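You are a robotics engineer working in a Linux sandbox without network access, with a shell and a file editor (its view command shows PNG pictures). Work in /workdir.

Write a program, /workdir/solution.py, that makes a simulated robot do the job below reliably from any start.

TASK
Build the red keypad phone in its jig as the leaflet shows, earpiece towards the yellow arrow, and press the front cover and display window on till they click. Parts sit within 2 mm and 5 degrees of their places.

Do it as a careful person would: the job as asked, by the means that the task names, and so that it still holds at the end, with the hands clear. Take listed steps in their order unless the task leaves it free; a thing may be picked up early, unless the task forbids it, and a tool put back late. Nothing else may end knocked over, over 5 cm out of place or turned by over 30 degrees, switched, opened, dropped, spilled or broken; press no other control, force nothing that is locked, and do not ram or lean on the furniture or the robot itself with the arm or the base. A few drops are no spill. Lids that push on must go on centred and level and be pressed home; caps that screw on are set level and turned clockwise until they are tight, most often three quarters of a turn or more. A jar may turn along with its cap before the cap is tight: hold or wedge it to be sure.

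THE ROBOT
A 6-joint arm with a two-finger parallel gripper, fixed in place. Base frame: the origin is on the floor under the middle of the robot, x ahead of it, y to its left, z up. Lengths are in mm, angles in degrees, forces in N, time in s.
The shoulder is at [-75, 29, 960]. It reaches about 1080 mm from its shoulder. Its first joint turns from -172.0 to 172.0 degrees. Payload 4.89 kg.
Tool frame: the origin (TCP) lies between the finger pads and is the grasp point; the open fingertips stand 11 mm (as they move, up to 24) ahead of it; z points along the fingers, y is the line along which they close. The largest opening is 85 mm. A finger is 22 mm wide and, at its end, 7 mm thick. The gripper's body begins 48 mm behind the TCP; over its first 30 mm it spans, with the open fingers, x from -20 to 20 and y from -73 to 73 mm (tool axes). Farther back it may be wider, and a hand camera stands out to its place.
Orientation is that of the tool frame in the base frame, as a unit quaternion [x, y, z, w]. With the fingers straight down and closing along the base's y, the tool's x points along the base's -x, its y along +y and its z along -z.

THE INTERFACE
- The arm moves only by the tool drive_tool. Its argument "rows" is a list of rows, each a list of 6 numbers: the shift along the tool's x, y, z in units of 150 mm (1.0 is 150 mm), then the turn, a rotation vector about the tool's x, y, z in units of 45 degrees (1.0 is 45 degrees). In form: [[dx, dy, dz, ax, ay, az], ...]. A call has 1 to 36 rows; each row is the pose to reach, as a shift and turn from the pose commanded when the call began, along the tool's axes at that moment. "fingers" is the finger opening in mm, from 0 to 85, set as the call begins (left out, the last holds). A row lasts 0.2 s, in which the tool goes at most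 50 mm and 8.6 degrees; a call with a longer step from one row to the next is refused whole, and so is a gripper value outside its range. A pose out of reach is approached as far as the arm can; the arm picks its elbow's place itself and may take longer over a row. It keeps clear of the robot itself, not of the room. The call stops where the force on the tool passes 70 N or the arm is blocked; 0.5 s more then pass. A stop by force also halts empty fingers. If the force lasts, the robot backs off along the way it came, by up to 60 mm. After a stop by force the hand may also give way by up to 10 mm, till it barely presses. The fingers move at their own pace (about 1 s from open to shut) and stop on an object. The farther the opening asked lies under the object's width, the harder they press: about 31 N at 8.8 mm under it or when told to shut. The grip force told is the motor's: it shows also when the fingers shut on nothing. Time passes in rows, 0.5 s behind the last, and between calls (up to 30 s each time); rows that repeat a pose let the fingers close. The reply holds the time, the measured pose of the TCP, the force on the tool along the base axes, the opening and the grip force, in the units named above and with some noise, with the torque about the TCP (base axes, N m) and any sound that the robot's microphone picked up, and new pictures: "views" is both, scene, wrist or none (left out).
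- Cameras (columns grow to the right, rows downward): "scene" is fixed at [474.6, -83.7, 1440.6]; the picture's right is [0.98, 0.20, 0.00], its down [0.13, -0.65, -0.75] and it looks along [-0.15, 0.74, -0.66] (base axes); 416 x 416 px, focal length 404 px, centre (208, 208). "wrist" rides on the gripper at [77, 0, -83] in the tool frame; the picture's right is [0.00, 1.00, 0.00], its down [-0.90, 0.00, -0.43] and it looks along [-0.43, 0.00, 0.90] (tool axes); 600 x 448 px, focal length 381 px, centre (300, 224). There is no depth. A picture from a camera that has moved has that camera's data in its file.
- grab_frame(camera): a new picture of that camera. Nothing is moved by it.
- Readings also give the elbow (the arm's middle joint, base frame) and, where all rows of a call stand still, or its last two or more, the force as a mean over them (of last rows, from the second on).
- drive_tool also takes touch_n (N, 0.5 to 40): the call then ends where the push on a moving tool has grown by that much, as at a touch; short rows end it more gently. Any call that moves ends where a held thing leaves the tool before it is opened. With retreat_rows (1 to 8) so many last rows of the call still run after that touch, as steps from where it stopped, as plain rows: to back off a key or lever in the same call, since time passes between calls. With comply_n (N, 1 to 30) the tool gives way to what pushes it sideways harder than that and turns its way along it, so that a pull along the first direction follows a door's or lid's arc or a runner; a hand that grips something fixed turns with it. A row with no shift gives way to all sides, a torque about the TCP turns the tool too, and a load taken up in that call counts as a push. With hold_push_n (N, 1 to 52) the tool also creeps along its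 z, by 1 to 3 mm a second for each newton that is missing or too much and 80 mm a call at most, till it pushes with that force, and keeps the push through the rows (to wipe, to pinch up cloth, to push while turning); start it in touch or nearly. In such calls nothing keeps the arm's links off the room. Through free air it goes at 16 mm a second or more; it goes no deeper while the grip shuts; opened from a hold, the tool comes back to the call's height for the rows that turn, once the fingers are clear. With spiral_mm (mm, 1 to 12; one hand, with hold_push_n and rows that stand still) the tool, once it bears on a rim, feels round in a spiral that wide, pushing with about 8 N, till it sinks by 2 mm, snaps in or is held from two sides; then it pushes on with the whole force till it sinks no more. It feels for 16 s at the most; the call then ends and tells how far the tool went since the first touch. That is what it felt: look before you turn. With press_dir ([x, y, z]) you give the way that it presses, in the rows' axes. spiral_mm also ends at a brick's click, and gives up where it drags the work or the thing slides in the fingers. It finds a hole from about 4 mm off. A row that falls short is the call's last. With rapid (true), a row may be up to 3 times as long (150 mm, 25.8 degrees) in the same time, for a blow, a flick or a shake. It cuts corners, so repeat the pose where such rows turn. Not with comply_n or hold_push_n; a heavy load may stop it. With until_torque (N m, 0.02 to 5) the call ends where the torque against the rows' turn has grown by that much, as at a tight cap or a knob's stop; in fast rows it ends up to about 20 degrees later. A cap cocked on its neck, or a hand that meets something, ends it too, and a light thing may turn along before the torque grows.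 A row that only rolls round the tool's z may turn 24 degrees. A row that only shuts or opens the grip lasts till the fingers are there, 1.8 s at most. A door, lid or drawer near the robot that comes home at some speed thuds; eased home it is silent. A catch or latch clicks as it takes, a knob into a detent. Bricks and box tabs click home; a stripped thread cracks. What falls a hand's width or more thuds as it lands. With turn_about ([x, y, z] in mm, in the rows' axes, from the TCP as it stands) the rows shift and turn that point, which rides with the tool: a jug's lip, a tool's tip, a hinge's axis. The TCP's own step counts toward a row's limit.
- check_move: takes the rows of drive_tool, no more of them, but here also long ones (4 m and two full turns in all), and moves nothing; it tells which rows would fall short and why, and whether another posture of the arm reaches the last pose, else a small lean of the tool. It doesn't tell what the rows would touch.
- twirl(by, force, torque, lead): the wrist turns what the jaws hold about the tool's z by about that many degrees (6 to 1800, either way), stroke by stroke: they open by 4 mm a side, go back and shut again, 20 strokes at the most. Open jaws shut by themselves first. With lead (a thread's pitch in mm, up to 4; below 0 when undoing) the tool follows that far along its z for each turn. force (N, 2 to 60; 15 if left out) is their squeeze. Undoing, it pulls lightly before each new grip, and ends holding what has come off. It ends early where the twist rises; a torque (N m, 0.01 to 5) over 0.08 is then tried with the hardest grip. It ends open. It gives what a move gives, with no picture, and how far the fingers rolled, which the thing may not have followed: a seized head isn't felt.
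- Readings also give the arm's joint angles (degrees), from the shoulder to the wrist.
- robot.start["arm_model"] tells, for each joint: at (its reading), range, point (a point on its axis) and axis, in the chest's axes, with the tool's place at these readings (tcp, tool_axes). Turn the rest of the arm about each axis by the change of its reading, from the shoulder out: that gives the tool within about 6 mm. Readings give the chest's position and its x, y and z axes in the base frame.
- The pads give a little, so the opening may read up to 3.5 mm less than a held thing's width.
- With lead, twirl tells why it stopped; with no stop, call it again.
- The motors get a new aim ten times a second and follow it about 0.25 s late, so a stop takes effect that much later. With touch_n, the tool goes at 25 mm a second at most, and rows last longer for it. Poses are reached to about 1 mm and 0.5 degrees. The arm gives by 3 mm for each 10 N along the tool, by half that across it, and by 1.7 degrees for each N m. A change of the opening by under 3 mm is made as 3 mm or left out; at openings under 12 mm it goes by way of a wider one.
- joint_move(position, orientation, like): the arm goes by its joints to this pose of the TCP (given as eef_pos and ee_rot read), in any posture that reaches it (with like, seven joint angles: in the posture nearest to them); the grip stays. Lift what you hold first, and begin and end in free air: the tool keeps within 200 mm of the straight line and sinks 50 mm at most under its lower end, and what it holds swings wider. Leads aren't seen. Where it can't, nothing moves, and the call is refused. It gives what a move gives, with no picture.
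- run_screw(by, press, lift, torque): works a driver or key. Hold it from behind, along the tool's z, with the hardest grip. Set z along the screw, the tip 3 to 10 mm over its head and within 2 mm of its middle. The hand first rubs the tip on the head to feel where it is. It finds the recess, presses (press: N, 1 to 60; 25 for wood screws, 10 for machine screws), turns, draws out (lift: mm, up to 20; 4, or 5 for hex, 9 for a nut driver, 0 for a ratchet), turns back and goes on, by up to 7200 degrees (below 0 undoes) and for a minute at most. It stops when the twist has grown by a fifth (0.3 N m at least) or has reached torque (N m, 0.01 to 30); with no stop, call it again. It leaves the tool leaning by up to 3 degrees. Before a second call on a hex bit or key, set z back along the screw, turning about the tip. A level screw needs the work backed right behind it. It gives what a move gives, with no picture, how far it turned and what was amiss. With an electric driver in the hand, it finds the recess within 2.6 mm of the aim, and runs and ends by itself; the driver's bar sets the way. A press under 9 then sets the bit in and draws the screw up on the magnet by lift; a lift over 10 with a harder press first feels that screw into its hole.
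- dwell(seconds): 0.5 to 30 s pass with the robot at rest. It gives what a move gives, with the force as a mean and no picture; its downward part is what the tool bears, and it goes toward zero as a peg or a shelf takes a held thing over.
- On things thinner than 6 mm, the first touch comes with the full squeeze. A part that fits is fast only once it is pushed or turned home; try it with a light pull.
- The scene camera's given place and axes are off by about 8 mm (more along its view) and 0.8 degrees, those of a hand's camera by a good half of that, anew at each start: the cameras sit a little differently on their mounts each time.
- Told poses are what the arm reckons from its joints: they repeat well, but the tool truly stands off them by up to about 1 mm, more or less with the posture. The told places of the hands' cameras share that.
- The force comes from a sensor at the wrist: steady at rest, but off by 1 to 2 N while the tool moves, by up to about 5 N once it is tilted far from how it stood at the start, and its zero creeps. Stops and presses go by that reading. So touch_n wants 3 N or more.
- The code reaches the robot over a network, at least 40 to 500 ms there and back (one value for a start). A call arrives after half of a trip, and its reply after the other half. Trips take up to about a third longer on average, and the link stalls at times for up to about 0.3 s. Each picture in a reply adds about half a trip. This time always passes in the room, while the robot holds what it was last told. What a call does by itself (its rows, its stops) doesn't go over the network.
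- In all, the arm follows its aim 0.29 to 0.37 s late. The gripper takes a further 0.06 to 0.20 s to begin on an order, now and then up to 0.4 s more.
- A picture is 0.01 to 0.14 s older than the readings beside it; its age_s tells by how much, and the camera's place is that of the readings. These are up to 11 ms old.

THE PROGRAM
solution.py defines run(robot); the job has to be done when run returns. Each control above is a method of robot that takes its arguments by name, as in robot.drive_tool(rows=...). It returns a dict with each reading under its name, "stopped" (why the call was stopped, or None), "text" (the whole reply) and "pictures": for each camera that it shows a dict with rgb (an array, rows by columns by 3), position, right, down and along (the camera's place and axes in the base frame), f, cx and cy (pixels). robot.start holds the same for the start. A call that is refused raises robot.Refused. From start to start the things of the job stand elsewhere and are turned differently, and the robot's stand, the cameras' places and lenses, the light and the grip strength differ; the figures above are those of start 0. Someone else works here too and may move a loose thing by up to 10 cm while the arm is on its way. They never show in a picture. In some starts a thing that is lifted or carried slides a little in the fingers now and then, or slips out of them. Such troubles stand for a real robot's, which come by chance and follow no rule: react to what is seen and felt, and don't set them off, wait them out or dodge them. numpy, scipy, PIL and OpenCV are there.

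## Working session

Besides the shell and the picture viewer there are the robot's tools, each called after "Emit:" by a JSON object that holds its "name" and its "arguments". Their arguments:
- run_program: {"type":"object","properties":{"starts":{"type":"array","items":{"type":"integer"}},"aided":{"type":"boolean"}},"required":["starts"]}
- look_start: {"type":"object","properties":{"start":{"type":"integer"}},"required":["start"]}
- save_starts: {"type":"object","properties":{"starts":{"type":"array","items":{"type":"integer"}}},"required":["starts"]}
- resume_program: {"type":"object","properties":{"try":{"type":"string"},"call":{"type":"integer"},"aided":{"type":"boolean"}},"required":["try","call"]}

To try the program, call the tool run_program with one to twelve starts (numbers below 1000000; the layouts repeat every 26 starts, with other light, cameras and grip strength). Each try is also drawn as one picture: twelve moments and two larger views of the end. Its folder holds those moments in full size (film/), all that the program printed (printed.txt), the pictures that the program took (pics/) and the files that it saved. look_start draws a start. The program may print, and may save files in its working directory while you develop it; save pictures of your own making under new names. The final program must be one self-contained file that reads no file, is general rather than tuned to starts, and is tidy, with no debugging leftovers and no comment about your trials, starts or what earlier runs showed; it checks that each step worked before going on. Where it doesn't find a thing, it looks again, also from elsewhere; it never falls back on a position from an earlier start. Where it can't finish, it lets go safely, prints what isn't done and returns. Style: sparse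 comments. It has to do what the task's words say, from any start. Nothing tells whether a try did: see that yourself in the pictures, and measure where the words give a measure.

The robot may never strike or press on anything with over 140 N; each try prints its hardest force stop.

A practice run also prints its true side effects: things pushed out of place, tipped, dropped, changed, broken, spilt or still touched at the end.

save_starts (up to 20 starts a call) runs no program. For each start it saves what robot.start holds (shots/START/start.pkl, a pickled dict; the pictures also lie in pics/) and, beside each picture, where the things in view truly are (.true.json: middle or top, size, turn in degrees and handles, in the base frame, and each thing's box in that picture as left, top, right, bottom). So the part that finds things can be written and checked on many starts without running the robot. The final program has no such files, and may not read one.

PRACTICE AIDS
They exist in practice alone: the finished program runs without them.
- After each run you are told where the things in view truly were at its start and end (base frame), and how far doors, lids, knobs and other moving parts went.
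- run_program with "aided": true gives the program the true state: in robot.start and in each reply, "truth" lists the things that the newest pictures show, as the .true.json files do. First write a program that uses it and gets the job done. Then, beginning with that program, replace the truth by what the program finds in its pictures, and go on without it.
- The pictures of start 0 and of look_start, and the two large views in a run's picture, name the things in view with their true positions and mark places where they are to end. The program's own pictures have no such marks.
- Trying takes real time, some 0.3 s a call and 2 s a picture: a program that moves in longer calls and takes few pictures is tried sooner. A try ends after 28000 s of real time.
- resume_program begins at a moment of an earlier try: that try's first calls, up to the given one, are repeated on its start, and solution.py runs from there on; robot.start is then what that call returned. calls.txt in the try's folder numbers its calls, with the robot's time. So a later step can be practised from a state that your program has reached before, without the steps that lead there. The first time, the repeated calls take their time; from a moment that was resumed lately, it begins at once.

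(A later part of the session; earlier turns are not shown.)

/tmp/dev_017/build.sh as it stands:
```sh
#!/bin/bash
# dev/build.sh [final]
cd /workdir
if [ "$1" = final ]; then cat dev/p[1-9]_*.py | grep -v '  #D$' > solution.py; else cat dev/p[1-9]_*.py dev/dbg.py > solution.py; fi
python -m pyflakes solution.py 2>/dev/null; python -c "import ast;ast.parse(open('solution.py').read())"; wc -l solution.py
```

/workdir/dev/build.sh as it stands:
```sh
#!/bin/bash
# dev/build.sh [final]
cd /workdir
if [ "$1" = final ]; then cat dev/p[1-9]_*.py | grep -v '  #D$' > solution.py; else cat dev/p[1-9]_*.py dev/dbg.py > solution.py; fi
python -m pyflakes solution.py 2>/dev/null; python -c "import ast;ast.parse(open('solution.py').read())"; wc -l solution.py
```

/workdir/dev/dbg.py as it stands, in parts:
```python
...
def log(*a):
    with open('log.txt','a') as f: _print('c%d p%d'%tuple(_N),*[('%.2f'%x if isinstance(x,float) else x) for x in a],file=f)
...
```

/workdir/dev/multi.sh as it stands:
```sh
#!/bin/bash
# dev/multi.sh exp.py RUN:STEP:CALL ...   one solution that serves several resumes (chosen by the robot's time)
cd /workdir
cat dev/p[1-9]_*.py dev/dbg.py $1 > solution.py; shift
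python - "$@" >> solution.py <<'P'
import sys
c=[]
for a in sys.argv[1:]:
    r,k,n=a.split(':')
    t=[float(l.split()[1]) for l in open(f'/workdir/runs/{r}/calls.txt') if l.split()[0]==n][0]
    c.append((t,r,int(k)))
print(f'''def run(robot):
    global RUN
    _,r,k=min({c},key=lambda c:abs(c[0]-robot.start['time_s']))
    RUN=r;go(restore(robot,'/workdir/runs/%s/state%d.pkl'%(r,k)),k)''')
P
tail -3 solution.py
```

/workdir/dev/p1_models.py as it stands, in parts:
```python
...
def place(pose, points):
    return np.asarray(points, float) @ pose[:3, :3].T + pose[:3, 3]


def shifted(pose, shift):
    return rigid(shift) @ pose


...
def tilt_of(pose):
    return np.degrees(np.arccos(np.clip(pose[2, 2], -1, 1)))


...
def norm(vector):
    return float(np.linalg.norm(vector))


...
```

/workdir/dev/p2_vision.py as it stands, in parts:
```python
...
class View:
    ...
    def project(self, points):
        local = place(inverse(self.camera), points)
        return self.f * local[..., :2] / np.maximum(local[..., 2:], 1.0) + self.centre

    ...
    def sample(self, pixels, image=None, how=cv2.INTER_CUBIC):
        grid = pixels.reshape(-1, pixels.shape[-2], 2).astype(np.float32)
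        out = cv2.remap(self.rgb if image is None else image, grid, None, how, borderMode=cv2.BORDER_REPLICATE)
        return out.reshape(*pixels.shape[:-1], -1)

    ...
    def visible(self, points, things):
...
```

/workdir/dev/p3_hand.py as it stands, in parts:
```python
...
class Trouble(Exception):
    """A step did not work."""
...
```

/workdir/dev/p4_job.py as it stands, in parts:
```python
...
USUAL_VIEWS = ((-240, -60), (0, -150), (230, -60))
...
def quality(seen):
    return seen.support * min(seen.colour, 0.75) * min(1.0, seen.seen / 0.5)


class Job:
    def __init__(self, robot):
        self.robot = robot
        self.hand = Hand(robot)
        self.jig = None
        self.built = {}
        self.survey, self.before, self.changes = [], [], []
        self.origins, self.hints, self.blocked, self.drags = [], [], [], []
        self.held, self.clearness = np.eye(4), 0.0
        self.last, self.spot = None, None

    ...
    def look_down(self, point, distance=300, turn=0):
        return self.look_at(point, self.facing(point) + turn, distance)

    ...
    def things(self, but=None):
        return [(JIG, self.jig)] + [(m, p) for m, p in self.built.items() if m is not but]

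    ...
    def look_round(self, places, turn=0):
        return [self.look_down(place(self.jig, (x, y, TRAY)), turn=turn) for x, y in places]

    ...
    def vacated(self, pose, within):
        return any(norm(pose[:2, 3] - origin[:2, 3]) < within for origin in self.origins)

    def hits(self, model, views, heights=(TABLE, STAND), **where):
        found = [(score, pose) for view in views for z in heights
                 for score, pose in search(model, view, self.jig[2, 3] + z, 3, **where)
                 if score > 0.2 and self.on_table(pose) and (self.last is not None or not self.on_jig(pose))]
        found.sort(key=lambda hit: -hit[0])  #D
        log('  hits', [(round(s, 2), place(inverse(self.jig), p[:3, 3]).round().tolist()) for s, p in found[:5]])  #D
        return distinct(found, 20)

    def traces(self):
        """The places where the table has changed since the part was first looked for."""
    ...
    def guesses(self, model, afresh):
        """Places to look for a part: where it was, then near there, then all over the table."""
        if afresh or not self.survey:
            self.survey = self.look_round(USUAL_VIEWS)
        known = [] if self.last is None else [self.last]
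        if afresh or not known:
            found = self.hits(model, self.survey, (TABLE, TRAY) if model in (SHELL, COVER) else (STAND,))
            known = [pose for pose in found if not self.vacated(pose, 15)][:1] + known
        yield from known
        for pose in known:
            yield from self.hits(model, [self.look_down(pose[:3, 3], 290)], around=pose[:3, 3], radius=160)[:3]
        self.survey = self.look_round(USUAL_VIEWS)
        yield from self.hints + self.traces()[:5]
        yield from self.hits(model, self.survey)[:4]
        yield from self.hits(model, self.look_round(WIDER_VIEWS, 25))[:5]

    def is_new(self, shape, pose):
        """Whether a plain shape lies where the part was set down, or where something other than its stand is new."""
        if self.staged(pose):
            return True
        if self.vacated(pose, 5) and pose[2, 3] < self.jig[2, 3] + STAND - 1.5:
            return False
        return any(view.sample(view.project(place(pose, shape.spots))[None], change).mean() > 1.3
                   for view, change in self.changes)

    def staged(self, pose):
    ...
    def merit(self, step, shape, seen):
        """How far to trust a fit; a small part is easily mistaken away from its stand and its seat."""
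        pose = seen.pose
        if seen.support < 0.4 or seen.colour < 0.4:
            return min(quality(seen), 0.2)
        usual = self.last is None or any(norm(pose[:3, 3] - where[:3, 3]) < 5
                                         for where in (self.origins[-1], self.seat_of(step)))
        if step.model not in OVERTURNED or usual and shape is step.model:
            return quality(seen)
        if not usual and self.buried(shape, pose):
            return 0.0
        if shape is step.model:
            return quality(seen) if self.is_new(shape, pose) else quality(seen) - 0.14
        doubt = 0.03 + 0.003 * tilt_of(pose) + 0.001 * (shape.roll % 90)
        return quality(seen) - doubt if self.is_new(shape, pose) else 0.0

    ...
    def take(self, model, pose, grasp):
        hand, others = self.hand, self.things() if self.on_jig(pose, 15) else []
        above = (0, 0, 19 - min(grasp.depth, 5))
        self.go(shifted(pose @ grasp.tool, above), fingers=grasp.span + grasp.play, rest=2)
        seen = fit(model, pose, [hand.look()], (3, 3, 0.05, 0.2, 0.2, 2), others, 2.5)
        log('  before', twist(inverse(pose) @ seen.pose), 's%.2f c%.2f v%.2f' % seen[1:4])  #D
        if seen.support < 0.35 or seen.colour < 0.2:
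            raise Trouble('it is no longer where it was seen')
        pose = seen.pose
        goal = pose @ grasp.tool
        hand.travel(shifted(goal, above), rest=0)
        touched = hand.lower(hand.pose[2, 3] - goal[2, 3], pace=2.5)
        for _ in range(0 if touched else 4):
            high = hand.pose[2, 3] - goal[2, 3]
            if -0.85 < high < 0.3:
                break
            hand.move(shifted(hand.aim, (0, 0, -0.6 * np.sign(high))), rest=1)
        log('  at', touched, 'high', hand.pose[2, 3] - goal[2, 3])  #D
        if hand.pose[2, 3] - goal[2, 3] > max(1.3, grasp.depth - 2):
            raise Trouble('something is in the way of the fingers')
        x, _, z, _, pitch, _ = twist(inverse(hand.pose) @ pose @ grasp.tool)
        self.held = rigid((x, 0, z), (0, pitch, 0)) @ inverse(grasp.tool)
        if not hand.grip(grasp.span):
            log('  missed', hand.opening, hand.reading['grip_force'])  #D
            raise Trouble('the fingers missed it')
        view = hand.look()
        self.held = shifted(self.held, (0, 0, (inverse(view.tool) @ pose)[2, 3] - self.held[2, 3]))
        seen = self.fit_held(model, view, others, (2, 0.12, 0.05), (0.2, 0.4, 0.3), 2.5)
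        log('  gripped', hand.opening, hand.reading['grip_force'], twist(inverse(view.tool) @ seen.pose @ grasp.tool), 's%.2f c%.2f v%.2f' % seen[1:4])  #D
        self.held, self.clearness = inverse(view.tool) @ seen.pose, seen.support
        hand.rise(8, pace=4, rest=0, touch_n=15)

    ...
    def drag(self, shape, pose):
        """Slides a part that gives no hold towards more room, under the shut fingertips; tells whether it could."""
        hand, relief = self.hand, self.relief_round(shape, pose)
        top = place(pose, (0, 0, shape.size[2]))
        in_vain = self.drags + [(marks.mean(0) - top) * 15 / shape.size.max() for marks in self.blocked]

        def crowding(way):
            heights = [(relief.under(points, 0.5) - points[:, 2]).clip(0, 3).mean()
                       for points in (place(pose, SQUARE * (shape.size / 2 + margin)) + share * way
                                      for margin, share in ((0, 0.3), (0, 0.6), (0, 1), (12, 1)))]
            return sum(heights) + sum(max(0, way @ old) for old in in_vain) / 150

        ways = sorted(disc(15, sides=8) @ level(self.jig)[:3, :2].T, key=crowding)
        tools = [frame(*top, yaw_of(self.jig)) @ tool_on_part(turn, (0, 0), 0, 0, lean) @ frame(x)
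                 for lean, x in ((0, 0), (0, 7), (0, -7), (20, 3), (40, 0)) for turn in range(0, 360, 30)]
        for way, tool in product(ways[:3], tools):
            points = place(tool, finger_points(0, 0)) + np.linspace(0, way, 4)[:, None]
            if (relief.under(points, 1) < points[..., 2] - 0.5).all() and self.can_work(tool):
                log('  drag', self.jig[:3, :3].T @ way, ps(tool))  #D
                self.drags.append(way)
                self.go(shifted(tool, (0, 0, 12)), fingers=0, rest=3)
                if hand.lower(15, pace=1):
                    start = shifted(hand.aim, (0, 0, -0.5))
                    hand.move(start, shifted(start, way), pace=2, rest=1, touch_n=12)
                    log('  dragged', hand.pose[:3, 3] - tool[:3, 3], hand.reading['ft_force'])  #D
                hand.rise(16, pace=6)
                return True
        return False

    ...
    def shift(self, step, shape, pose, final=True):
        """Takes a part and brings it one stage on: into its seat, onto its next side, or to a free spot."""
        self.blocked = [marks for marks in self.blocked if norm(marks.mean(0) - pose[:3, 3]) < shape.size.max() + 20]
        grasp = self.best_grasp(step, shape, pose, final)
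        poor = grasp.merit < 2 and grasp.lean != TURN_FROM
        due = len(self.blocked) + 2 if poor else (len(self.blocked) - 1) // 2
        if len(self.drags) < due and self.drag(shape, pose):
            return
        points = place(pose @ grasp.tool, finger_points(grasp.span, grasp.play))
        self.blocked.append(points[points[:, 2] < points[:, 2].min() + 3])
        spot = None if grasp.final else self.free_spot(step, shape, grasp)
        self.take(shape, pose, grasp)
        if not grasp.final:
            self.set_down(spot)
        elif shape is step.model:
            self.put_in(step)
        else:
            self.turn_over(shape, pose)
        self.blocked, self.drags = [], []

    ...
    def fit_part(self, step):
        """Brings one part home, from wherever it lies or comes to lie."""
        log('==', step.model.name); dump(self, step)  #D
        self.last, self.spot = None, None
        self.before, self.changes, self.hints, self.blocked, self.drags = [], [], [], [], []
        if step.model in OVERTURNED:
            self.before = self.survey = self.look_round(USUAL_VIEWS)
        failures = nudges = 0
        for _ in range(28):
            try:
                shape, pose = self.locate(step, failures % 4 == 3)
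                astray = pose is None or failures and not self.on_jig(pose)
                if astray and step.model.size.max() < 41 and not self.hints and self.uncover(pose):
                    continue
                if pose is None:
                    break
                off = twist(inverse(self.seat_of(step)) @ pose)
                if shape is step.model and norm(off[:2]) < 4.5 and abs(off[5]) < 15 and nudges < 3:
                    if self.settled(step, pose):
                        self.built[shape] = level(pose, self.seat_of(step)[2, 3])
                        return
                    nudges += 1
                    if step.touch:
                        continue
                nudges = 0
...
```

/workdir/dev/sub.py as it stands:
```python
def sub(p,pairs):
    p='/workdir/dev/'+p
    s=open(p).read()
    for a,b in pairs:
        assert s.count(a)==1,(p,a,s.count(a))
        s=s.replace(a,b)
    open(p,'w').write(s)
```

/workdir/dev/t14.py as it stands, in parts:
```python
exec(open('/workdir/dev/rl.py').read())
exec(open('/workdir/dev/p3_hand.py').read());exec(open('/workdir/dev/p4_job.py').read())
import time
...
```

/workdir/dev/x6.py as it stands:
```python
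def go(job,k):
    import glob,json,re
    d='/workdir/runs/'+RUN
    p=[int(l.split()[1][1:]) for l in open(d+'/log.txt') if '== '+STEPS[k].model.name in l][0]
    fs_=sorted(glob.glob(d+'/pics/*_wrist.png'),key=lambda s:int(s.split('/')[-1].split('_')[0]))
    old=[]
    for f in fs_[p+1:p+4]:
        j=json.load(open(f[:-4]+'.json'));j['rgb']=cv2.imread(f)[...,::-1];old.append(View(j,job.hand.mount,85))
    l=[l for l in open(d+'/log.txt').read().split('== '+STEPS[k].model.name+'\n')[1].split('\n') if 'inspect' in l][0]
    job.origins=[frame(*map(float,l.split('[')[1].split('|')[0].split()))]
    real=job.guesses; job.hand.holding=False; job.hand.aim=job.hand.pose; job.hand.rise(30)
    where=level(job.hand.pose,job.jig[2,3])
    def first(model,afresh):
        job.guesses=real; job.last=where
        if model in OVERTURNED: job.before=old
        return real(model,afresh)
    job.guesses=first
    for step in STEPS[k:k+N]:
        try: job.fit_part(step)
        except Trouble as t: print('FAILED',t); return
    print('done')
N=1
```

```bash
cd /workdir && mkdir -p dev/bak3 && cp dev/p*.py dev/bak3/ && cat > /tmp/e.py <<'E'
exec(open('dev/sub.py').read())
sub('p4_job.py',[
("""        yield from known
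        for pose in known:
            yield from self.hits(model, [self.look_down(pose[:3, 3], 290)], around=pose[:3, 3], radius=160)[:3]
        self.survey = self.look_round(USUAL_VIEWS)
        yield from self.hints + self.traces()[:5]
        yield from self.hits(model, self.survey)[:4]
""","""        yield from known
        self.survey = self.look_round(USUAL_VIEWS)
        yield from self.hints + self.traces()[:5]
        for pose in known:
            yield from self.hits(model, [self.look_down(pose[:3, 3], 290)], around=pose[:3, 3], radius=160)[:3]
        yield from self.hits(model, self.survey)[:4]
"""),
('''"""Places to look for a part: where it was, then near there, then all over the table."""''',
 '''"""Places to look for a part: where it was, where something is new, then farther and farther off."""'''),
("""        \"\"\"Whether a plain shape lies where the part was set down, or where something other than its stand is new.\"\"\"
""","""        \"\"\"Whether a shape lies where the part was set down, or where something other than its stand is new.\"\"\"
"""),
("""        return any(view.sample(view.project(place(pose, shape.spots))[None], change).mean() > 1.3
                   for view, change in self.changes)
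""","""        spots, enough = place(pose, shape.spots), 2 if self.vacated(pose, 20) else 1.3
        return any(view.sample(view.project(spots)[None], change).mean() > enough
                   for view, change in self.changes if view.visible(spots, self.things()).mean() > 0.5)
"""),
("""        if shape is step.model:
            return quality(seen) if self.is_new(shape, pose) else quality(seen) - 0.14
        doubt = 0.03 + 0.003 * tilt_of(pose) + 0.001 * (shape.roll % 90)
""","""        doubt = 0.07 * sum(norm(pose[:3, 3] - miss[:3, 3]) < 10 for miss in self.misses)
        if shape is step.model:
            return quality(seen) - doubt - (0 if self.is_new(shape, pose) else 0.14)
        doubt += 0.03 + 0.003 * tilt_of(pose) + 0.001 * (shape.roll % 90)
"""),
("self.origins, self.hints, self.blocked, self.drags = [], [], [], []\n","self.origins, self.hints, self.blocked, self.drags, self.misses = [], [], [], [], []\n"),
("""        self.before, self.changes, self.hints, self.blocked, self.drags = [], [], [], [], []
""","""        self.before, self.changes, self.hints, self.blocked, self.drags, self.misses = [], [], [], [], [], []
"""),
("""                if pose is None:
                    break
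""","""                if pose is None and self.misses:
                    self.misses = []
                    continue
                if pose is None:
                    break
"""),
("""            log('  missed', hand.opening, hand.reading['grip_force'])  #D
""","""            log('  missed', hand.opening, hand.reading['grip_force'])  #D
            self.misses.append(pose)
"""),
("poor = grasp.merit < 2 and","poor = grasp.merit < 1.5 and"),
("""                    log('  dragged', hand.pose[:3, 3] - tool[:3, 3], hand.reading['ft_force'])  #D
""","""                    log('  dragged', hand.pose[:3, 3] - tool[:3, 3], hand.reading['ft_force'])  #D
                    self.last = shifted(pose, way / 2)
"""),
])
E
python /tmp/e.py && grep -n -E "TROUBLE|==|missed|drag|inspect|grasp|traces" runs/037*/log.txt | head -90
```

```text
2:c1 p0 == earpiece
4:c11 p5   inspect [ 562.94  794.54  763.11 |  5.22  1.14  133.56] q0.20 [-23.81  60.17  11.2 ] None [0.2]
7:c17 p8   inspect [ 562.89  794.86  763.94 | 42.15 -3.18  137.75] q0.20 [-24.07  60.37  12.03] None [0.2]
9:c21 p10   inspect [ 593.70  767.74  761.56 | -2.54 -9.50  141.98] q0.20 [16.89 63.01  9.65] None [0.2]
10:c27 p13   traces [(4.7, [-297.0, -124.0, -0.0]), (4.1, [-44.0, 30.0, 0.0]), (3.9, [-42.0, 31.0, 0.0]), (2.7, [27.0, -59.0, -0.0]), (1.7, [239.0, 36.0, 0.0]), (1.2, [34.0, 75.0, 0.0])]
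11:c31 p15   inspect [ 232.28  847.95  743.02 |  0.19  0.00  132.97] q0.33 [-295.22 -136.07   -9.11] 0 [0.2  0.33 0.23 0.2  0.2 ]
12:c31 p15   grasp [  0.     0.   -24.83] yaw -90.00 15.80 0 False 11 3.60 3.77
16:c42 p17   missed 11.50 3.60
17:earpiece: the fingers missed it
18:c42 p17   TROUBLE [ 232.80  847.10  769.30 |  0.06  0.15 -137.08]
19:c48 p19   inspect [ 231.15  851.20  739.40 |  0.11  0.01  131.53] q0.29 [-298.32 -134.57  -12.73] 0 [0.2  0.29 0.2  0.25 0.2 ]
21:c48 p19   grasp [  0.     0.   -24.89] yaw 0.00 7.80 0 False 11 3.60 3.53
25:c52 p21   TROUBLE [ 230.80  851.00  779.80 |  0.16 -0.20  -48.56]
26:c58 p23   inspect [ 232.65  850.16  743.05 | -24.12  0.05  133.03] q0.31 [-296.53 -134.25   -9.08] 0 [0.2  0.31 0.2  0.25 0.2 ]
28:c58 p23   grasp [  0.    -6.27 -24.93] yaw 90.00 15.80 0 False 11 3.40 3.18
33:c69 p25   TROUBLE [ 230.70  848.10  771.00 | -0.22 -24.10   42.16]
36:c82 p30   inspect [ 529.64  790.15  751.89 |  1.50  0.44  135.17] q0.45 [-44.23  33.52  -0.05] 0 [0.2  0.45 0.16 0.39 0.23]
37:c82 p30   grasp [ -0.22   0.   -26.98] yaw -0.00 7.80 -16 False 11 2.40 1.91
38:c82 p30   drag [-15.     0.    -0.01] [ 524.74  785.30  780.07 |  0.00 -0.00 -135.05]
39:c85 p30   dragged [-10.94  11.4   -0.77] [0.3, -1.0, -1.3]
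41:c90 p32   inspect [ 532.39  788.35  749.98 | -1.46 -0.71  -49.12] q0.20 [-41.01  34.19  -1.96] 0 [0.2 0.2 0.2 0.2 0.2]
44:c96 p35   inspect [ 588.11  778.76  751.02 | -1.71 11.70  127.11] q0.41 [ 5.15 66.85 -0.89] 0 [0.2  0.41 0.2  0.2  0.2 ]
45:c96 p35   grasp [  3.12   3.98 -41.65] yaw -90.00 15.80 -12 False 11 0.00 -12.11
49:c103 p37   missed 13.20 0.00
50:earpiece: the fingers missed it
51:c103 p37   TROUBLE [ 579.20  781.10  792.20 | -11.53 13.95 -141.34]
53:c109 p39   inspect [ 587.35  780.30  750.37 | -0.03  0.02  135.09] q0.46 [ 3.52 67.4  -1.54] 0 [0.2  0.46 0.18 0.3  0.2 ]
54:c109 p39   grasp [  0.    17.75 -40.17] yaw -90.00 15.80 -36 False 11 0.00 -12.54
58:c113 p41   TROUBLE [ 575.30  767.70  809.50 | -0.05 35.67 -134.88]
60:c119 p43   inspect [ 587.43  780.32  750.14 |  0.06 -0.14  -45.21] q0.48 [ 3.56 67.47 -1.77] 0 [0.19 0.48 0.29 0.2  0.29]
61:c119 p43   grasp [  0.   -12.69 -27.58] yaw -90.00 15.80 -12 False 11 0.00 -12.61
65:c126 p45   missed 12.80 0.90
66:earpiece: the fingers missed it
67:c126 p45   TROUBLE [ 596.70  789.50  780.10 | -0.22 11.96 -135.05]
70:c138 p50   inspect [ 528.38  743.25  762.63 |  0.56 -0.33  135.04] q0.47 [-11.94  -0.52  10.68] 90 [0.36 0.2  0.47 0.2  0.25]
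71:c138 p50   grasp [ -0.01   0.28 -27.32] yaw -90.00 15.80 -4 False 11 4.80 3.95
75:c142 p52   TROUBLE [ 528.60  742.90  804.20 |  0.19  3.43 -134.83]
77:c148 p54   inspect [ 527.82  744.30  761.88 | -0.34  0.46  -45.00] q0.49 [-13.07  -0.17   9.93] 90 [0.35 0.22 0.49 0.3  0.24]
78:c148 p54   grasp [  2.45   0.02 -30.13] yaw -0.00 4.00 -12 False 11 3.00 3.50
82:c156 p56   missed 0.00 23.30
83:earpiece: the fingers missed it
84:c156 p56   TROUBLE [ 529.60  741.40  792.00 |  0.60 12.55  -45.15]
86:c162 p58   inspect [ 526.53  745.67  765.79 | -6.56 -0.05  135.12] q0.39 [-14.96  -0.12  13.84] None [0.39]
87:c162 p58   grasp [  0.    -2.1  -25.53] yaw -90.00 16 -4 True 11 3.00 3.98
90:c167 p59   missed 13.20 0.00
91:earpiece: the fingers missed it
92:c167 p59   TROUBLE [ 522.90  745.40  791.10 | -0.07 10.65 -134.89]
94:c173 p61   inspect [ 526.45  746.08  765.51 |  6.84  2.28  -44.13] q0.39 [-15.3    0.12  13.56] None [0.39]
95:c173 p61   grasp [  0.    -2.1  -25.53] yaw -90.00 16 -4 True 11 3.00 3.40
98:c178 p62   missed 13.20 0.10
99:earpiece: the fingers missed it
100:c178 p62   TROUBLE [ 523.20  745.00  790.90 |  2.11 11.12 -134.08]
102:c190 p67   inspect [ 738.47  597.73  744.49 | 11.65 -0.73  133.99] q0.20 [239.49  45.35  -7.34] 0 [0.18 0.2  0.07 0.2  0.13]
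104:c194 p69   inspect [ 528.52  741.59  765.30 | -17.57 15.22  127.96] q0.37 [-10.65  -1.59  13.35] 90 [0.31 0.23 0.37 0.27 0.36]
105:c194 p69   grasp [  4.62  -0.41 -26.98] yaw 0.00 4.00 0 False 11 5.00 3.74
109:c201 p71   missed 0.00 23.70
110:earpiece: the fingers missed it
111:c201 p71   TROUBLE [ 522.20  737.80  791.90 | -16.82 -15.82  -50.03]
113:c207 p73   inspect [ 526.31  743.34  765.23 | -0.39 -0.02  135.84] q0.40 [-13.46  -1.92  13.28] 90 [0.23 0.31 0.4  0.28 0.3 ]
114:c207 p73   grasp [ 11.11   0.   -27.54] yaw 180.00 4.00 36 False 6 4.40 2.83
115:c207 p73   drag [15.   -0.    0.01] [ 526.27  743.30  797.21 |  0.00 -0.00  -45.05]
117:c214 p75   inspect [ 526.29  743.61  764.98 |  0.17  0.03  -43.95] q0.39 [-13.66  -1.74  13.03] 90 [0.35 0.37 0.39 0.32 0.28]
118:c214 p75   grasp [ 12.23   0.   -27.1 ] yaw 180.00 4.00 40 False 6 4.60 2.86
122:c221 p77   missed 0.00 22.50
123:earpiece: the fingers missed it
124:c221 p77   TROUBLE [ 535.90  735.70  792.00 |  0.19 -39.93  135.20]
126:c227 p79   inspect [ 526.20  743.60  764.99 |  0.11  0.12  -44.25] q0.38 [-13.72  -1.81  13.04] 90 [0.25 0.32 0.38 0.29 0.32]
127:c227 p79   grasp [-10.84   0.   -28.04] yaw 0.00 4.00 28 False 11 4.00 2.79
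131:c231 p81   TROUBLE [ 518.50  750.50  808.10 |  0.11 -28.03  -44.16]
133:c237 p83   inspect [ 526.15  743.20  765.85 |  1.12 -0.13  -44.48] q0.39 [-13.47  -2.13  13.9 ] 90 [0.21 0.34 0.39 0.29 0.37]
134:c237 p83   grasp [ 13.24   0.   -27.54] yaw -0.00 4.00 -36 False 11 4.00 2.26
135:c237 p83   drag [ 0.   15.    0.01] [ 526.03  743.10  797.83 |  0.00 -0.00  -45.05]
137:c244 p85   inspect [ 526.25  744.32  763.87 | -0.12  0.17  135.73] q0.40 [-14.2   -1.26  11.92] 90 [0.34 0.24 0.4  0.32 0.34]
138:c244 p85   grasp [-11.4    0.   -28.09] yaw 0.00 4.00 24 False 11 3.20 2.27
142:c251 p87   missed 0.00 23.20
143:earpiece: the fingers missed it
144:c251 p87   TROUBLE [ 517.50  754.20  791.80 | -0.35 -24.11  -45.08]
146:c257 p89   inspect [ 526.39  744.52  763.49 |  0.31 -0.30  -44.56] q0.39 [-14.24  -1.03  11.54] 90 [0.35 0.27 0.39 0.3  0.34]
147:c257 p89   grasp [  0.     6.86 -27.55] yaw -90.00 15.80 -36 False 11 4.20 2.09
151:c261 p91   TROUBLE [ 521.10  739.60  805.70 | -0.23 36.30 -134.22]
153:c267 p93   inspect [ 527.75  744.90  760.88 | -0.17 -0.33  -44.84] q0.40 [-13.54   0.2    8.93] 90 [0.34 0.2  0.4  0.29 0.35]
154:c267 p93   grasp [ -5.57   0.01 -30.32] yaw 0.00 4.00 20 False 6 3.00 0.98
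155:c267 p93   drag [ -0.   -15.    -0.01] [ 527.73  744.95  792.86 |  0.00 -0.00  -45.05]
157:c274 p95   inspect [ 524.71  743.56  767.26 | 36.01 -6.48  138.59] q0.39 [-14.74  -2.9   15.31] None [0.39]
158:c274 p95   grasp [  0.     8.42 -26.64] yaw -90.00 16.00 -36 False 11 1.40 -5.21
159:c274 p95   drag [ 0.   15.    0.01] [ 526.55  745.09  794.64 |  0.00 -0.00  -45.05]
161:c281 p97   inspect [ 526.22  744.07  764.98 | -16.86 -14.95  143.07] q0.39 [-14.04  -1.47  13.03] 90 [0.37 0.31 0.39 0.27 0.38]
162:c281 p97   grasp [  1.03  -0.75 -28.8 ] yaw -0.00 4.00 -4 False 11 3.60 3.34
166:c290 p99   missed 0.00 23.00
167:earpiece: the fingers missed it
```

```bash
cd /workdir && cat > /tmp/e.py <<'E'
exec(open('dev/sub.py').read())
sub('p4_job.py',[
("""            raise Trouble('it is no longer where it was seen')
""","""            self.misses.append(pose)
            raise Trouble('it is no longer where it was seen')
"""),
])
E
python /tmp/e.py && dev/multi.sh dev/x6.py 033_start34:7:467 && ls runs | tail -8
```

```text
    global RUN
    _,r,k=min([(950.6, '033_start34', 7)],key=lambda c:abs(c[0]-robot.start['time_s']))
    RUN=r;go(restore(robot,'/workdir/runs/%s/state%d.pkl'%(r,k)),k)
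033_start34
033_start37
033_start40
033_start48
034_start31
035_start34
036_start37
037_start34
```

Emit:
{"name": "resume_program", "arguments": {"try": "033_start34", "call": 467}}

```text
start 34: the program ran to its end; ended at 1097 s after 77 calls; force stops 0; side effects: none; picture: runs/038_start34/film.png
truly, at the start (base frame, mm): red back shell middle [370.0, 704.0, 750.0], turned 137.0 degrees; small white battery middle [322.0, 931.0, 755.0], turned -48.0 degrees; round loudspeaker middle [741.0, 501.0, 755.0], turned -48.0 degrees; orange aerial block middle [266.0, 880.0, 755.0], turned -48.0 degrees; blue shaker motor middle [704.0, 468.0, 755.0], turned -48.0 degrees; long green circuit board middle [341.0, 850.0, 754.0], turned -48.0 degrees; small display middle [666.0, 526.0, 754.0], turned -48.0 degrees; rubber key mat middle [728.0, 581.0, 756.0], turned -48.0 degrees; red front cover middle [619.0, 614.0, 749.0], turned -30.0 degrees; display window middle [789.0, 537.0, 754.0], turned -48.0 degrees
truly, at the end (base frame, mm): red back shell middle [537.0, 735.0, 758.0], turned -45.0 degrees; long green circuit board middle [538.0, 736.0, 762.0], turned -45.0 degrees; small display middle [554.0, 752.0, 764.0], turned -45.0 degrees; silver earpiece middle [576.0, 771.0, 764.0], turned 135.0 degrees; rubber key mat middle [728.0, 581.0, 756.0], turned -48.0 degrees; red front cover middle [619.0, 614.0, 749.0], turned -30.0 degrees; display window middle [789.0, 537.0, 754.0], turned -48.0 degrees; keypad phone leaflet middle [767.0, 809.0, 873.0], turned -42.0 degrees; right phone parts board middle [695.0, 561.0, 746.0], turned -48.0 degrees; left phone parts board middle [346.0, 845.0, 746.0], turned -48.0 degrees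; green swab tube middle [221.0, 960.0, 777.0], turned -45.0 degrees
done
```

```bash
cd /workdir && grep -E "TROUBLE|==|missed|drag|inspect|grasp|traces|CHECK|FEEL" runs/038*/log.txt | head -60; dev/build.sh final; awk 'length>120' solution.py; dev/build.sh; cat dev/x5.py >> solution.py
```

```text
c1 p0 == earpiece
c11 p5   inspect [ 563.06  794.65  763.02 |  2.38 -2.61  135.79] q0.20 [-23.8   60.35  11.11] None [0.2]
c17 p8   traces [(4.0, [-45.0, 31.0, 0.0]), (3.8, [-298.0, -123.0, -0.0]), (3.7, [-43.0, 33.0, 0.0]), (1.5, [34.0, 76.0, 0.0]), (1.3, [251.0, 32.0, 0.0]), (1.1, [27.0, -59.0, -0.0])]
c21 p10   inspect [ 529.77  790.26  751.59 | -1.87 -0.11  -45.33] q0.44 [-44.22  33.68  -0.35] 0 [0.08 0.44 0.3  0.38 0.2 ]
c21 p10   grasp [ -0.22   0.   -27.01] yaw -0.00 7.80 -16 False 11 2.40 1.91
c38 p15   inspect [ 420.40  655.07  739.05 |  0.09  0.10   34.35] q0.43 [ -25.81 -139.22  -12.99] 0 [0.24 0.43 0.32 0.33 0.25]
c38 p15   grasp [ -0.    12.4  -24.14] yaw 90.00 15.80 52 True 11 1.40 -2.16
c55 p19   inspect [ 416.25  661.45  740.12 |  1.89  2.03   34.25] q0.50 [ -33.26 -137.65  -11.91] None [0.5]
c55 p19   grasp [  0.    -2.1  -25.53] yaw -90.00 16 -4 True 11 3.00 4.71
c74 p26   inspect [ 575.95  770.63  761.66 | -5.19  0.25  -45.46] q0.57 [ 2.3  52.49  9.74] None [0.57]
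c74 p26   CHECK [ 0.02 -0.23  0.07 -5.1   0.26 -0.31]
c76 p26   FEEL -0.47
1542 solution.py
1618 solution.py
```

Emit:
{"name": "run_program", "arguments": {"starts": [28,29,30,32,33,35]}}

```text
start 28: the program ran to its end; ended at 1272 s after 651 calls; force stops 0; side effects: none; picture: runs/039_start28/film.png
truly, at the start (base frame, mm): red back shell middle [250.0, 756.0, 750.0], turned 163.0 degrees; small white battery middle [176.0, 994.0, 755.0], turned -31.0 degrees; round loudspeaker middle [578.0, 567.0, 755.0], turned -28.0 degrees; orange aerial block middle [137.0, 930.0, 755.0], turned -31.0 degrees; blue shaker motor middle [555.0, 522.0, 755.0], turned -28.0 degrees; long green circuit board middle [218.0, 922.0, 754.0], turned -31.0 degrees; small display middle [500.0, 563.0, 754.0], turned -28.0 degrees; rubber key mat middle [538.0, 636.0, 756.0], turned -28.0 degrees; red front cover middle [448.0, 635.0, 749.0], turned -28.0 degrees; display window middle [611.0, 617.0, 754.0], turned -28.0 degrees
truly, at the end (base frame, mm): long green circuit board middle [396.0, 806.0, 762.0], turned -45.0 degrees; small display middle [412.0, 823.0, 764.0], turned -45.0 degrees; rubber key mat middle [380.0, 789.0, 766.0], turned -45.0 degrees; red front cover middle [396.0, 807.0, 764.0], turned -45.0 degrees; display window middle [413.0, 823.0, 769.0], turned -44.0 degrees; keypad phone leaflet middle [568.0, 1011.0, 873.0], turned -55.0 degrees; left phone parts board middle [224.0, 918.0, 746.0], turned -31.0 degrees; right phone parts board middle [514.0, 606.0, 746.0], turned -28.0 degrees; blue pump cap middle [141.0, 1058.0, 753.0], turned -45.0 degrees; green swab tube middle [80.0, 1030.0, 777.0], turned -45.0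 degrees; white spray pump middle [102.0, 1097.0, 758.0], turned -45.0 degrees
battery: it slipped on purpose
battery: the fingers missed it
aerial block: it slipped on purpose
loudspeaker: it slipped on purpose
shaker motor: it slipped on purpose
earpiece: it slipped on purpose
earpiece: something is in the way of the fingers
earpiece: something is in the way of the fingers
earpiece: something is in the way of the fingers
key mat: it slipped on purpose
display window: it slipped on purpose
The phone is built.

start 29: the program ran to its end; ended at 952 s after 489 calls; force stops 0; side effects: none; picture: runs/039_start29/film.png
truly, at the start (base frame, mm): red back shell middle [133.0, 691.0, 746.0], turned -11.0 degrees; small white battery middle [259.0, 944.0, 755.0], turned -48.0 degrees; round loudspeaker middle [673.0, 504.0, 755.0], turned -42.0 degrees; orange aerial block middle [204.0, 893.0, 755.0], turned -48.0 degrees; blue shaker motor middle [640.0, 467.0, 755.0], turned -42.0 degrees; long green circuit board middle [279.0, 863.0, 754.0], turned -48.0 degrees; small display middle [595.0, 520.0, 754.0], turned -42.0 degrees; silver earpiece middle [178.0, 870.0, 754.0], turned -48.0 degrees; rubber key mat middle [651.0, 581.0, 756.0], turned -42.0 degrees; red front cover middle [563.0, 602.0, 749.0], turned -42.0 degrees; display window middle [717.0, 545.0, 754.0], turned -42.0 degrees; right phone parts board middle [620.0, 558.0, 746.0], turned -42.0 degrees; left phone parts board middle [284.0, 858.0, 746.0], turned -48.0 degrees; keypad phone leaflet middle [662.0, 838.0, 873.0], turned -40.0 degrees
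truly, at the end (base frame, mm): red back shell middle [431.0, 701.0, 758.0], turned -45.0 degrees; long green circuit board middle [430.0, 701.0, 762.0], turned -45.0 degrees; small display middle [447.0, 718.0, 764.0], turned -45.0 degrees; rubber key mat middle [414.0, 685.0, 766.0], turned -45.0 degrees; red front cover middle [431.0, 701.0, 764.0], turned -45.0 degrees; display window middle [447.0, 718.0, 769.0], turned -45.0 degrees; keypad phone leaflet middle [662.0, 838.0, 873.0], turned -40.0 degrees; left phone parts board middle [284.0, 858.0, 746.0], turned -48.0 degrees; right phone parts board middle [620.0, 558.0, 746.0], turned -42.0 degrees; blue pump cap middle [176.0, 952.0, 753.0], turned -45.0 degrees; green swab tube middle [115.0, 924.0, 777.0], turned -45.0 degrees; white spray pump middle [137.0, 991.0, 758.0], turned -45.0 degrees
battery: it slipped on purpose
aerial block: it slipped on purpose
loudspeaker: it slipped on purpose
shaker motor: it slipped on purpose
earpiece: it slipped on purpose
key mat: it slipped on purpose
front cover: it slipped on purpose
The phone is built.

start 30: the program ran to its end; ended at 1219 s after 613 calls; force stops 0; side effects: none; picture: runs/039_start30/film.png
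truly, at the start (base frame, mm): red back shell middle [142.0, 708.0, 746.0], turned -70.0 degrees; small white battery middle [335.0, 856.0, 755.0], turned -44.0 degrees; round loudspeaker middle [644.0, 376.0, 755.0], turned -25.0 degrees; orange aerial block middle [283.0, 802.0, 755.0], turned -44.0 degrees; blue shaker motor middle [623.0, 330.0, 755.0], turned -25.0 degrees; long green circuit board middle [360.0, 777.0, 754.0], turned -44.0 degrees; small display middle [565.0, 368.0, 754.0], turned -25.0 degrees; silver earpiece middle [259.0, 777.0, 754.0], turned -44.0 degrees; rubber key mat middle [600.0, 443.0, 756.0], turned -25.0 degrees; red front cover middle [510.0, 437.0, 749.0], turned -25.0 degrees; display window middle [673.0, 428.0, 754.0], turned -25.0 degrees; right phone parts board middle [578.0, 412.0, 746.0], turned -25.0 degrees
truly, at the end (base frame, mm): red back shell middle [502.0, 630.0, 758.0], turned -45.0 degrees; long green circuit board middle [502.0, 629.0, 762.0], turned -45.0 degrees; small display middle [519.0, 646.0, 764.0], turned -45.0 degrees; rubber key mat middle [486.0, 613.0, 766.0], turned -46.0 degrees; red front cover middle [502.0, 630.0, 764.0], turned -45.0 degrees; display window middle [519.0, 646.0, 769.0], turned -45.0 degrees; keypad phone leaflet middle [638.0, 807.0, 873.0], turned -49.0 degrees; left phone parts board middle [365.0, 772.0, 746.0], turned -44.0 degrees; right phone parts board middle [578.0, 412.0, 746.0], turned -25.0 degrees; blue pump cap middle [247.0, 881.0, 753.0], turned -45.0 degrees; green swab tube middle [186.0, 854.0, 777.0], turned -45.0 degrees; white spray pump middle [208.0, 921.0, 758.0], turned -45.0 degrees
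back shell: it is no longer where it was seen
back shell: it slipped on purpose
battery: it slipped on purpose
aerial block: it slipped on purpose
loudspeaker: it slipped on purpose
shaker motor: it slipped on purpose
circuit board: it slipped on purpose
display: it slipped on purpose
earpiece: it slipped on purpose
front cover: it slipped on purpose
The phone is built.

start 32: the program ran to its end; ended at 1072 s after 541 calls; force stops 0; side effects: none; picture: runs/039_start32/film.png
truly, at the start (base frame, mm): red back shell middle [285.0, 569.0, 749.0], turned 5.0 degrees; small white battery middle [239.0, 835.0, 755.0], turned -40.0 degrees; round loudspeaker middle [631.0, 424.0, 755.0], turned -45.0 degrees; orange aerial block middle [191.0, 778.0, 755.0], turned -40.0 degrees; blue shaker motor middle [596.0, 388.0, 755.0], turned -45.0 degrees; long green circuit board middle [269.0, 758.0, 754.0], turned -40.0 degrees; small display middle [555.0, 444.0, 754.0], turned -45.0 degrees; rubber key mat middle [614.0, 502.0, 756.0], turned -45.0 degrees; red front cover middle [528.0, 528.0, 749.0], turned -45.0 degrees; display window middle [677.0, 462.0, 754.0], turned -45.0 degrees
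truly, at the end (base frame, mm): red back shell middle [431.0, 629.0, 758.0], turned -45.0 degrees; small white battery middle [421.0, 620.0, 757.0], turned -45.0 degrees; round loudspeaker middle [445.0, 656.0, 757.0], turned -51.0 degrees; orange aerial block middle [398.0, 590.0, 757.0], turned -45.0 degrees; blue shaker motor middle [547.0, 533.0, 743.0], turned -2.0 degrees; long green circuit board middle [269.0, 758.0, 754.0], turned -40.0 degrees; small display middle [590.0, 407.0, 754.0], turned -46.0 degrees; rubber key mat middle [650.0, 463.0, 756.0], turned -45.0 degrees; red front cover middle [350.0, 513.0, 744.0], turned 45.0 degrees; display window middle [713.0, 423.0, 754.0], turned -45.0 degrees; right phone parts board middle [618.0, 441.0, 746.0], turned -46.0 degrees; keypad phone leaflet middle [601.0, 805.0, 873.0], turned -55.0 degrees; left phone parts board middle [275.0, 753.0, 746.0], turned -40.0 degrees
back shell: it slipped on purpose
aerial block: it slipped on purpose
loudspeaker: it slipped on purpose
shaker motor: it slipped on purpose
shaker motor: something is in the way of the fingers
shaker motor: something is in the way of the fingers
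shaker motor: something is in the way of the fingers
shaker motor: something is in the way of the fingers
shaker motor: something is in the way of the fingers
shaker motor: something is in the way of the fingers
shaker motor: something is in the way of the fingers
shaker motor: something is in the way of the fingers
shaker motor: something is in the way of the fingers
shaker motor: something is in the way of the fingers
shaker motor: something is in the way of the fingers
shaker motor: something is in the way of the fingers
shaker motor: something is in the way of the fingers
shaker motor: something is in the way of the fingers
shaker motor: something is in the way of the fingers
shaker motor: something is in the way of the fingers
shaker motor: something is in the way of the fingers
shaker motor: something is in the way of the fingers
shaker motor: something is in the way of the fingers
Stopped: the shaker motor could not be fitted. Not fitted: shaker motor, circuit board, display, earpiece, key mat, front cover, display window.

start 33: the program ran to its end; ended at 1307 s after 665 calls; force stops 0; side effects: none; picture: runs/039_start33/film.png
truly, at the start (base frame, mm): red back shell middle [355.0, 513.0, 746.0], turned -64.0 degrees; small white battery middle [262.0, 879.0, 755.0], turned -41.0 degrees; round loudspeaker middle [638.0, 430.0, 755.0], turned -59.0 degrees; orange aerial block middle [212.0, 823.0, 755.0], turned -41.0 degrees; blue shaker motor middle [595.0, 404.0, 755.0], turned -59.0 degrees; long green circuit board middle [290.0, 801.0, 754.0], turned -41.0 degrees; small display middle [568.0, 468.0, 754.0], turned -59.0 degrees; rubber key mat middle [640.0, 511.0, 756.0], turned -59.0 degrees; red front cover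 middle [562.0, 556.0, 749.0], turned -59.0 degrees; display window middle [692.0, 457.0, 754.0], turned -59.0 degrees; right phone parts board middle [603.0, 497.0, 746.0], turned -59.0 degrees
truly, at the end (base frame, mm): red back shell middle [467.0, 665.0, 758.0], turned -45.0 degrees; small display middle [484.0, 682.0, 764.0], turned -45.0 degrees; rubber key mat middle [451.0, 648.0, 766.0], turned -46.0 degrees; red front cover middle [467.0, 665.0, 764.0], turned -45.0 degrees; display window middle [483.0, 682.0, 769.0], turned -45.0 degrees; keypad phone leaflet middle [674.0, 829.0, 873.0], turned -56.0 degrees; left phone parts board middle [295.0, 796.0, 746.0], turned -41.0 degrees; right phone parts board middle [603.0, 497.0, 746.0], turned -59.0 degrees; blue pump cap middle [212.0, 916.0, 753.0], turned -45.0 degrees; green swab tube middle [151.0, 889.0, 777.0], turned -45.0 degrees; white spray pump middle [173.0, 956.0, 758.0], turned -45.0 degrees
back shell: it slipped on purpose
battery: it slipped on purpose
aerial block: it slipped on purpose
aerial block: something is in the way of the fingers
loudspeaker: it slipped on purpose
shaker motor: it slipped on purpose
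display: it slipped on purpose
earpiece: it slipped on purpose
key mat: it slipped on purpose
front cover: it slipped on purpose
The phone is built.

start 35: the program ran to its end; ended at 1400 s after 669 calls; force stops 0; side effects: none; picture: runs/039_start35/film.png
truly, at the start (base frame, mm): red back shell middle [321.0, 719.0, 749.0], turned 58.0 degrees; small white battery middle [298.0, 902.0, 755.0], turned -32.0 degrees; round loudspeaker middle [635.0, 443.0, 755.0], turned -64.0 degrees; orange aerial block middle [258.0, 839.0, 755.0], turned -32.0 degrees; blue shaker motor middle [590.0, 421.0, 755.0], turned -64.0 degrees; long green circuit board middle [339.0, 830.0, 754.0], turned -32.0 degrees; small display middle [569.0, 486.0, 754.0], turned -64.0 degrees; silver earpiece middle [240.0, 809.0, 754.0], turned -32.0 degrees; rubber key mat middle [643.0, 523.0, 756.0], turned -64.0 degrees; red front cover middle [570.0, 575.0, 749.0], turned -64.0 degrees; display window middle [691.0, 465.0, 754.0], turned -64.0 degrees; right phone parts board middle [606.0, 512.0, 746.0], turned -64.0 degrees
truly, at the end (base frame, mm): red back shell middle [502.0, 701.0, 758.0], turned -45.0 degrees; long green circuit board middle [502.0, 700.0, 762.0], turned -46.0 degrees; small display middle [519.0, 717.0, 764.0], turned -46.0 degrees; rubber key mat middle [485.0, 684.0, 766.0], turned -46.0 degrees; red front cover middle [502.0, 701.0, 764.0], turned -45.0 degrees; display window middle [519.0, 717.0, 769.0], turned -45.0 degrees; keypad phone leaflet middle [656.0, 878.0, 873.0], turned -41.0 degrees; left phone parts board middle [348.0, 825.0, 746.0], turned -33.0 degrees; right phone parts board middle [606.0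, 512.0, 746.0], turned -64.0 degrees; blue pump cap middle [247.0, 952.0, 753.0], turned -45.0 degrees; green swab tube middle [186.0, 924.0, 777.0], turned -45.0 degrees; white spray pump middle [208.0, 991.0, 758.0], turned -45.0 degrees
back shell: it slipped on purpose
battery: it slipped on purpose
aerial block: it slipped on purpose
loudspeaker: it slipped on purpose
shaker motor: it slipped on purpose
earpiece: it slipped on purpose
key mat: it slipped on purpose
The phone is built.
```

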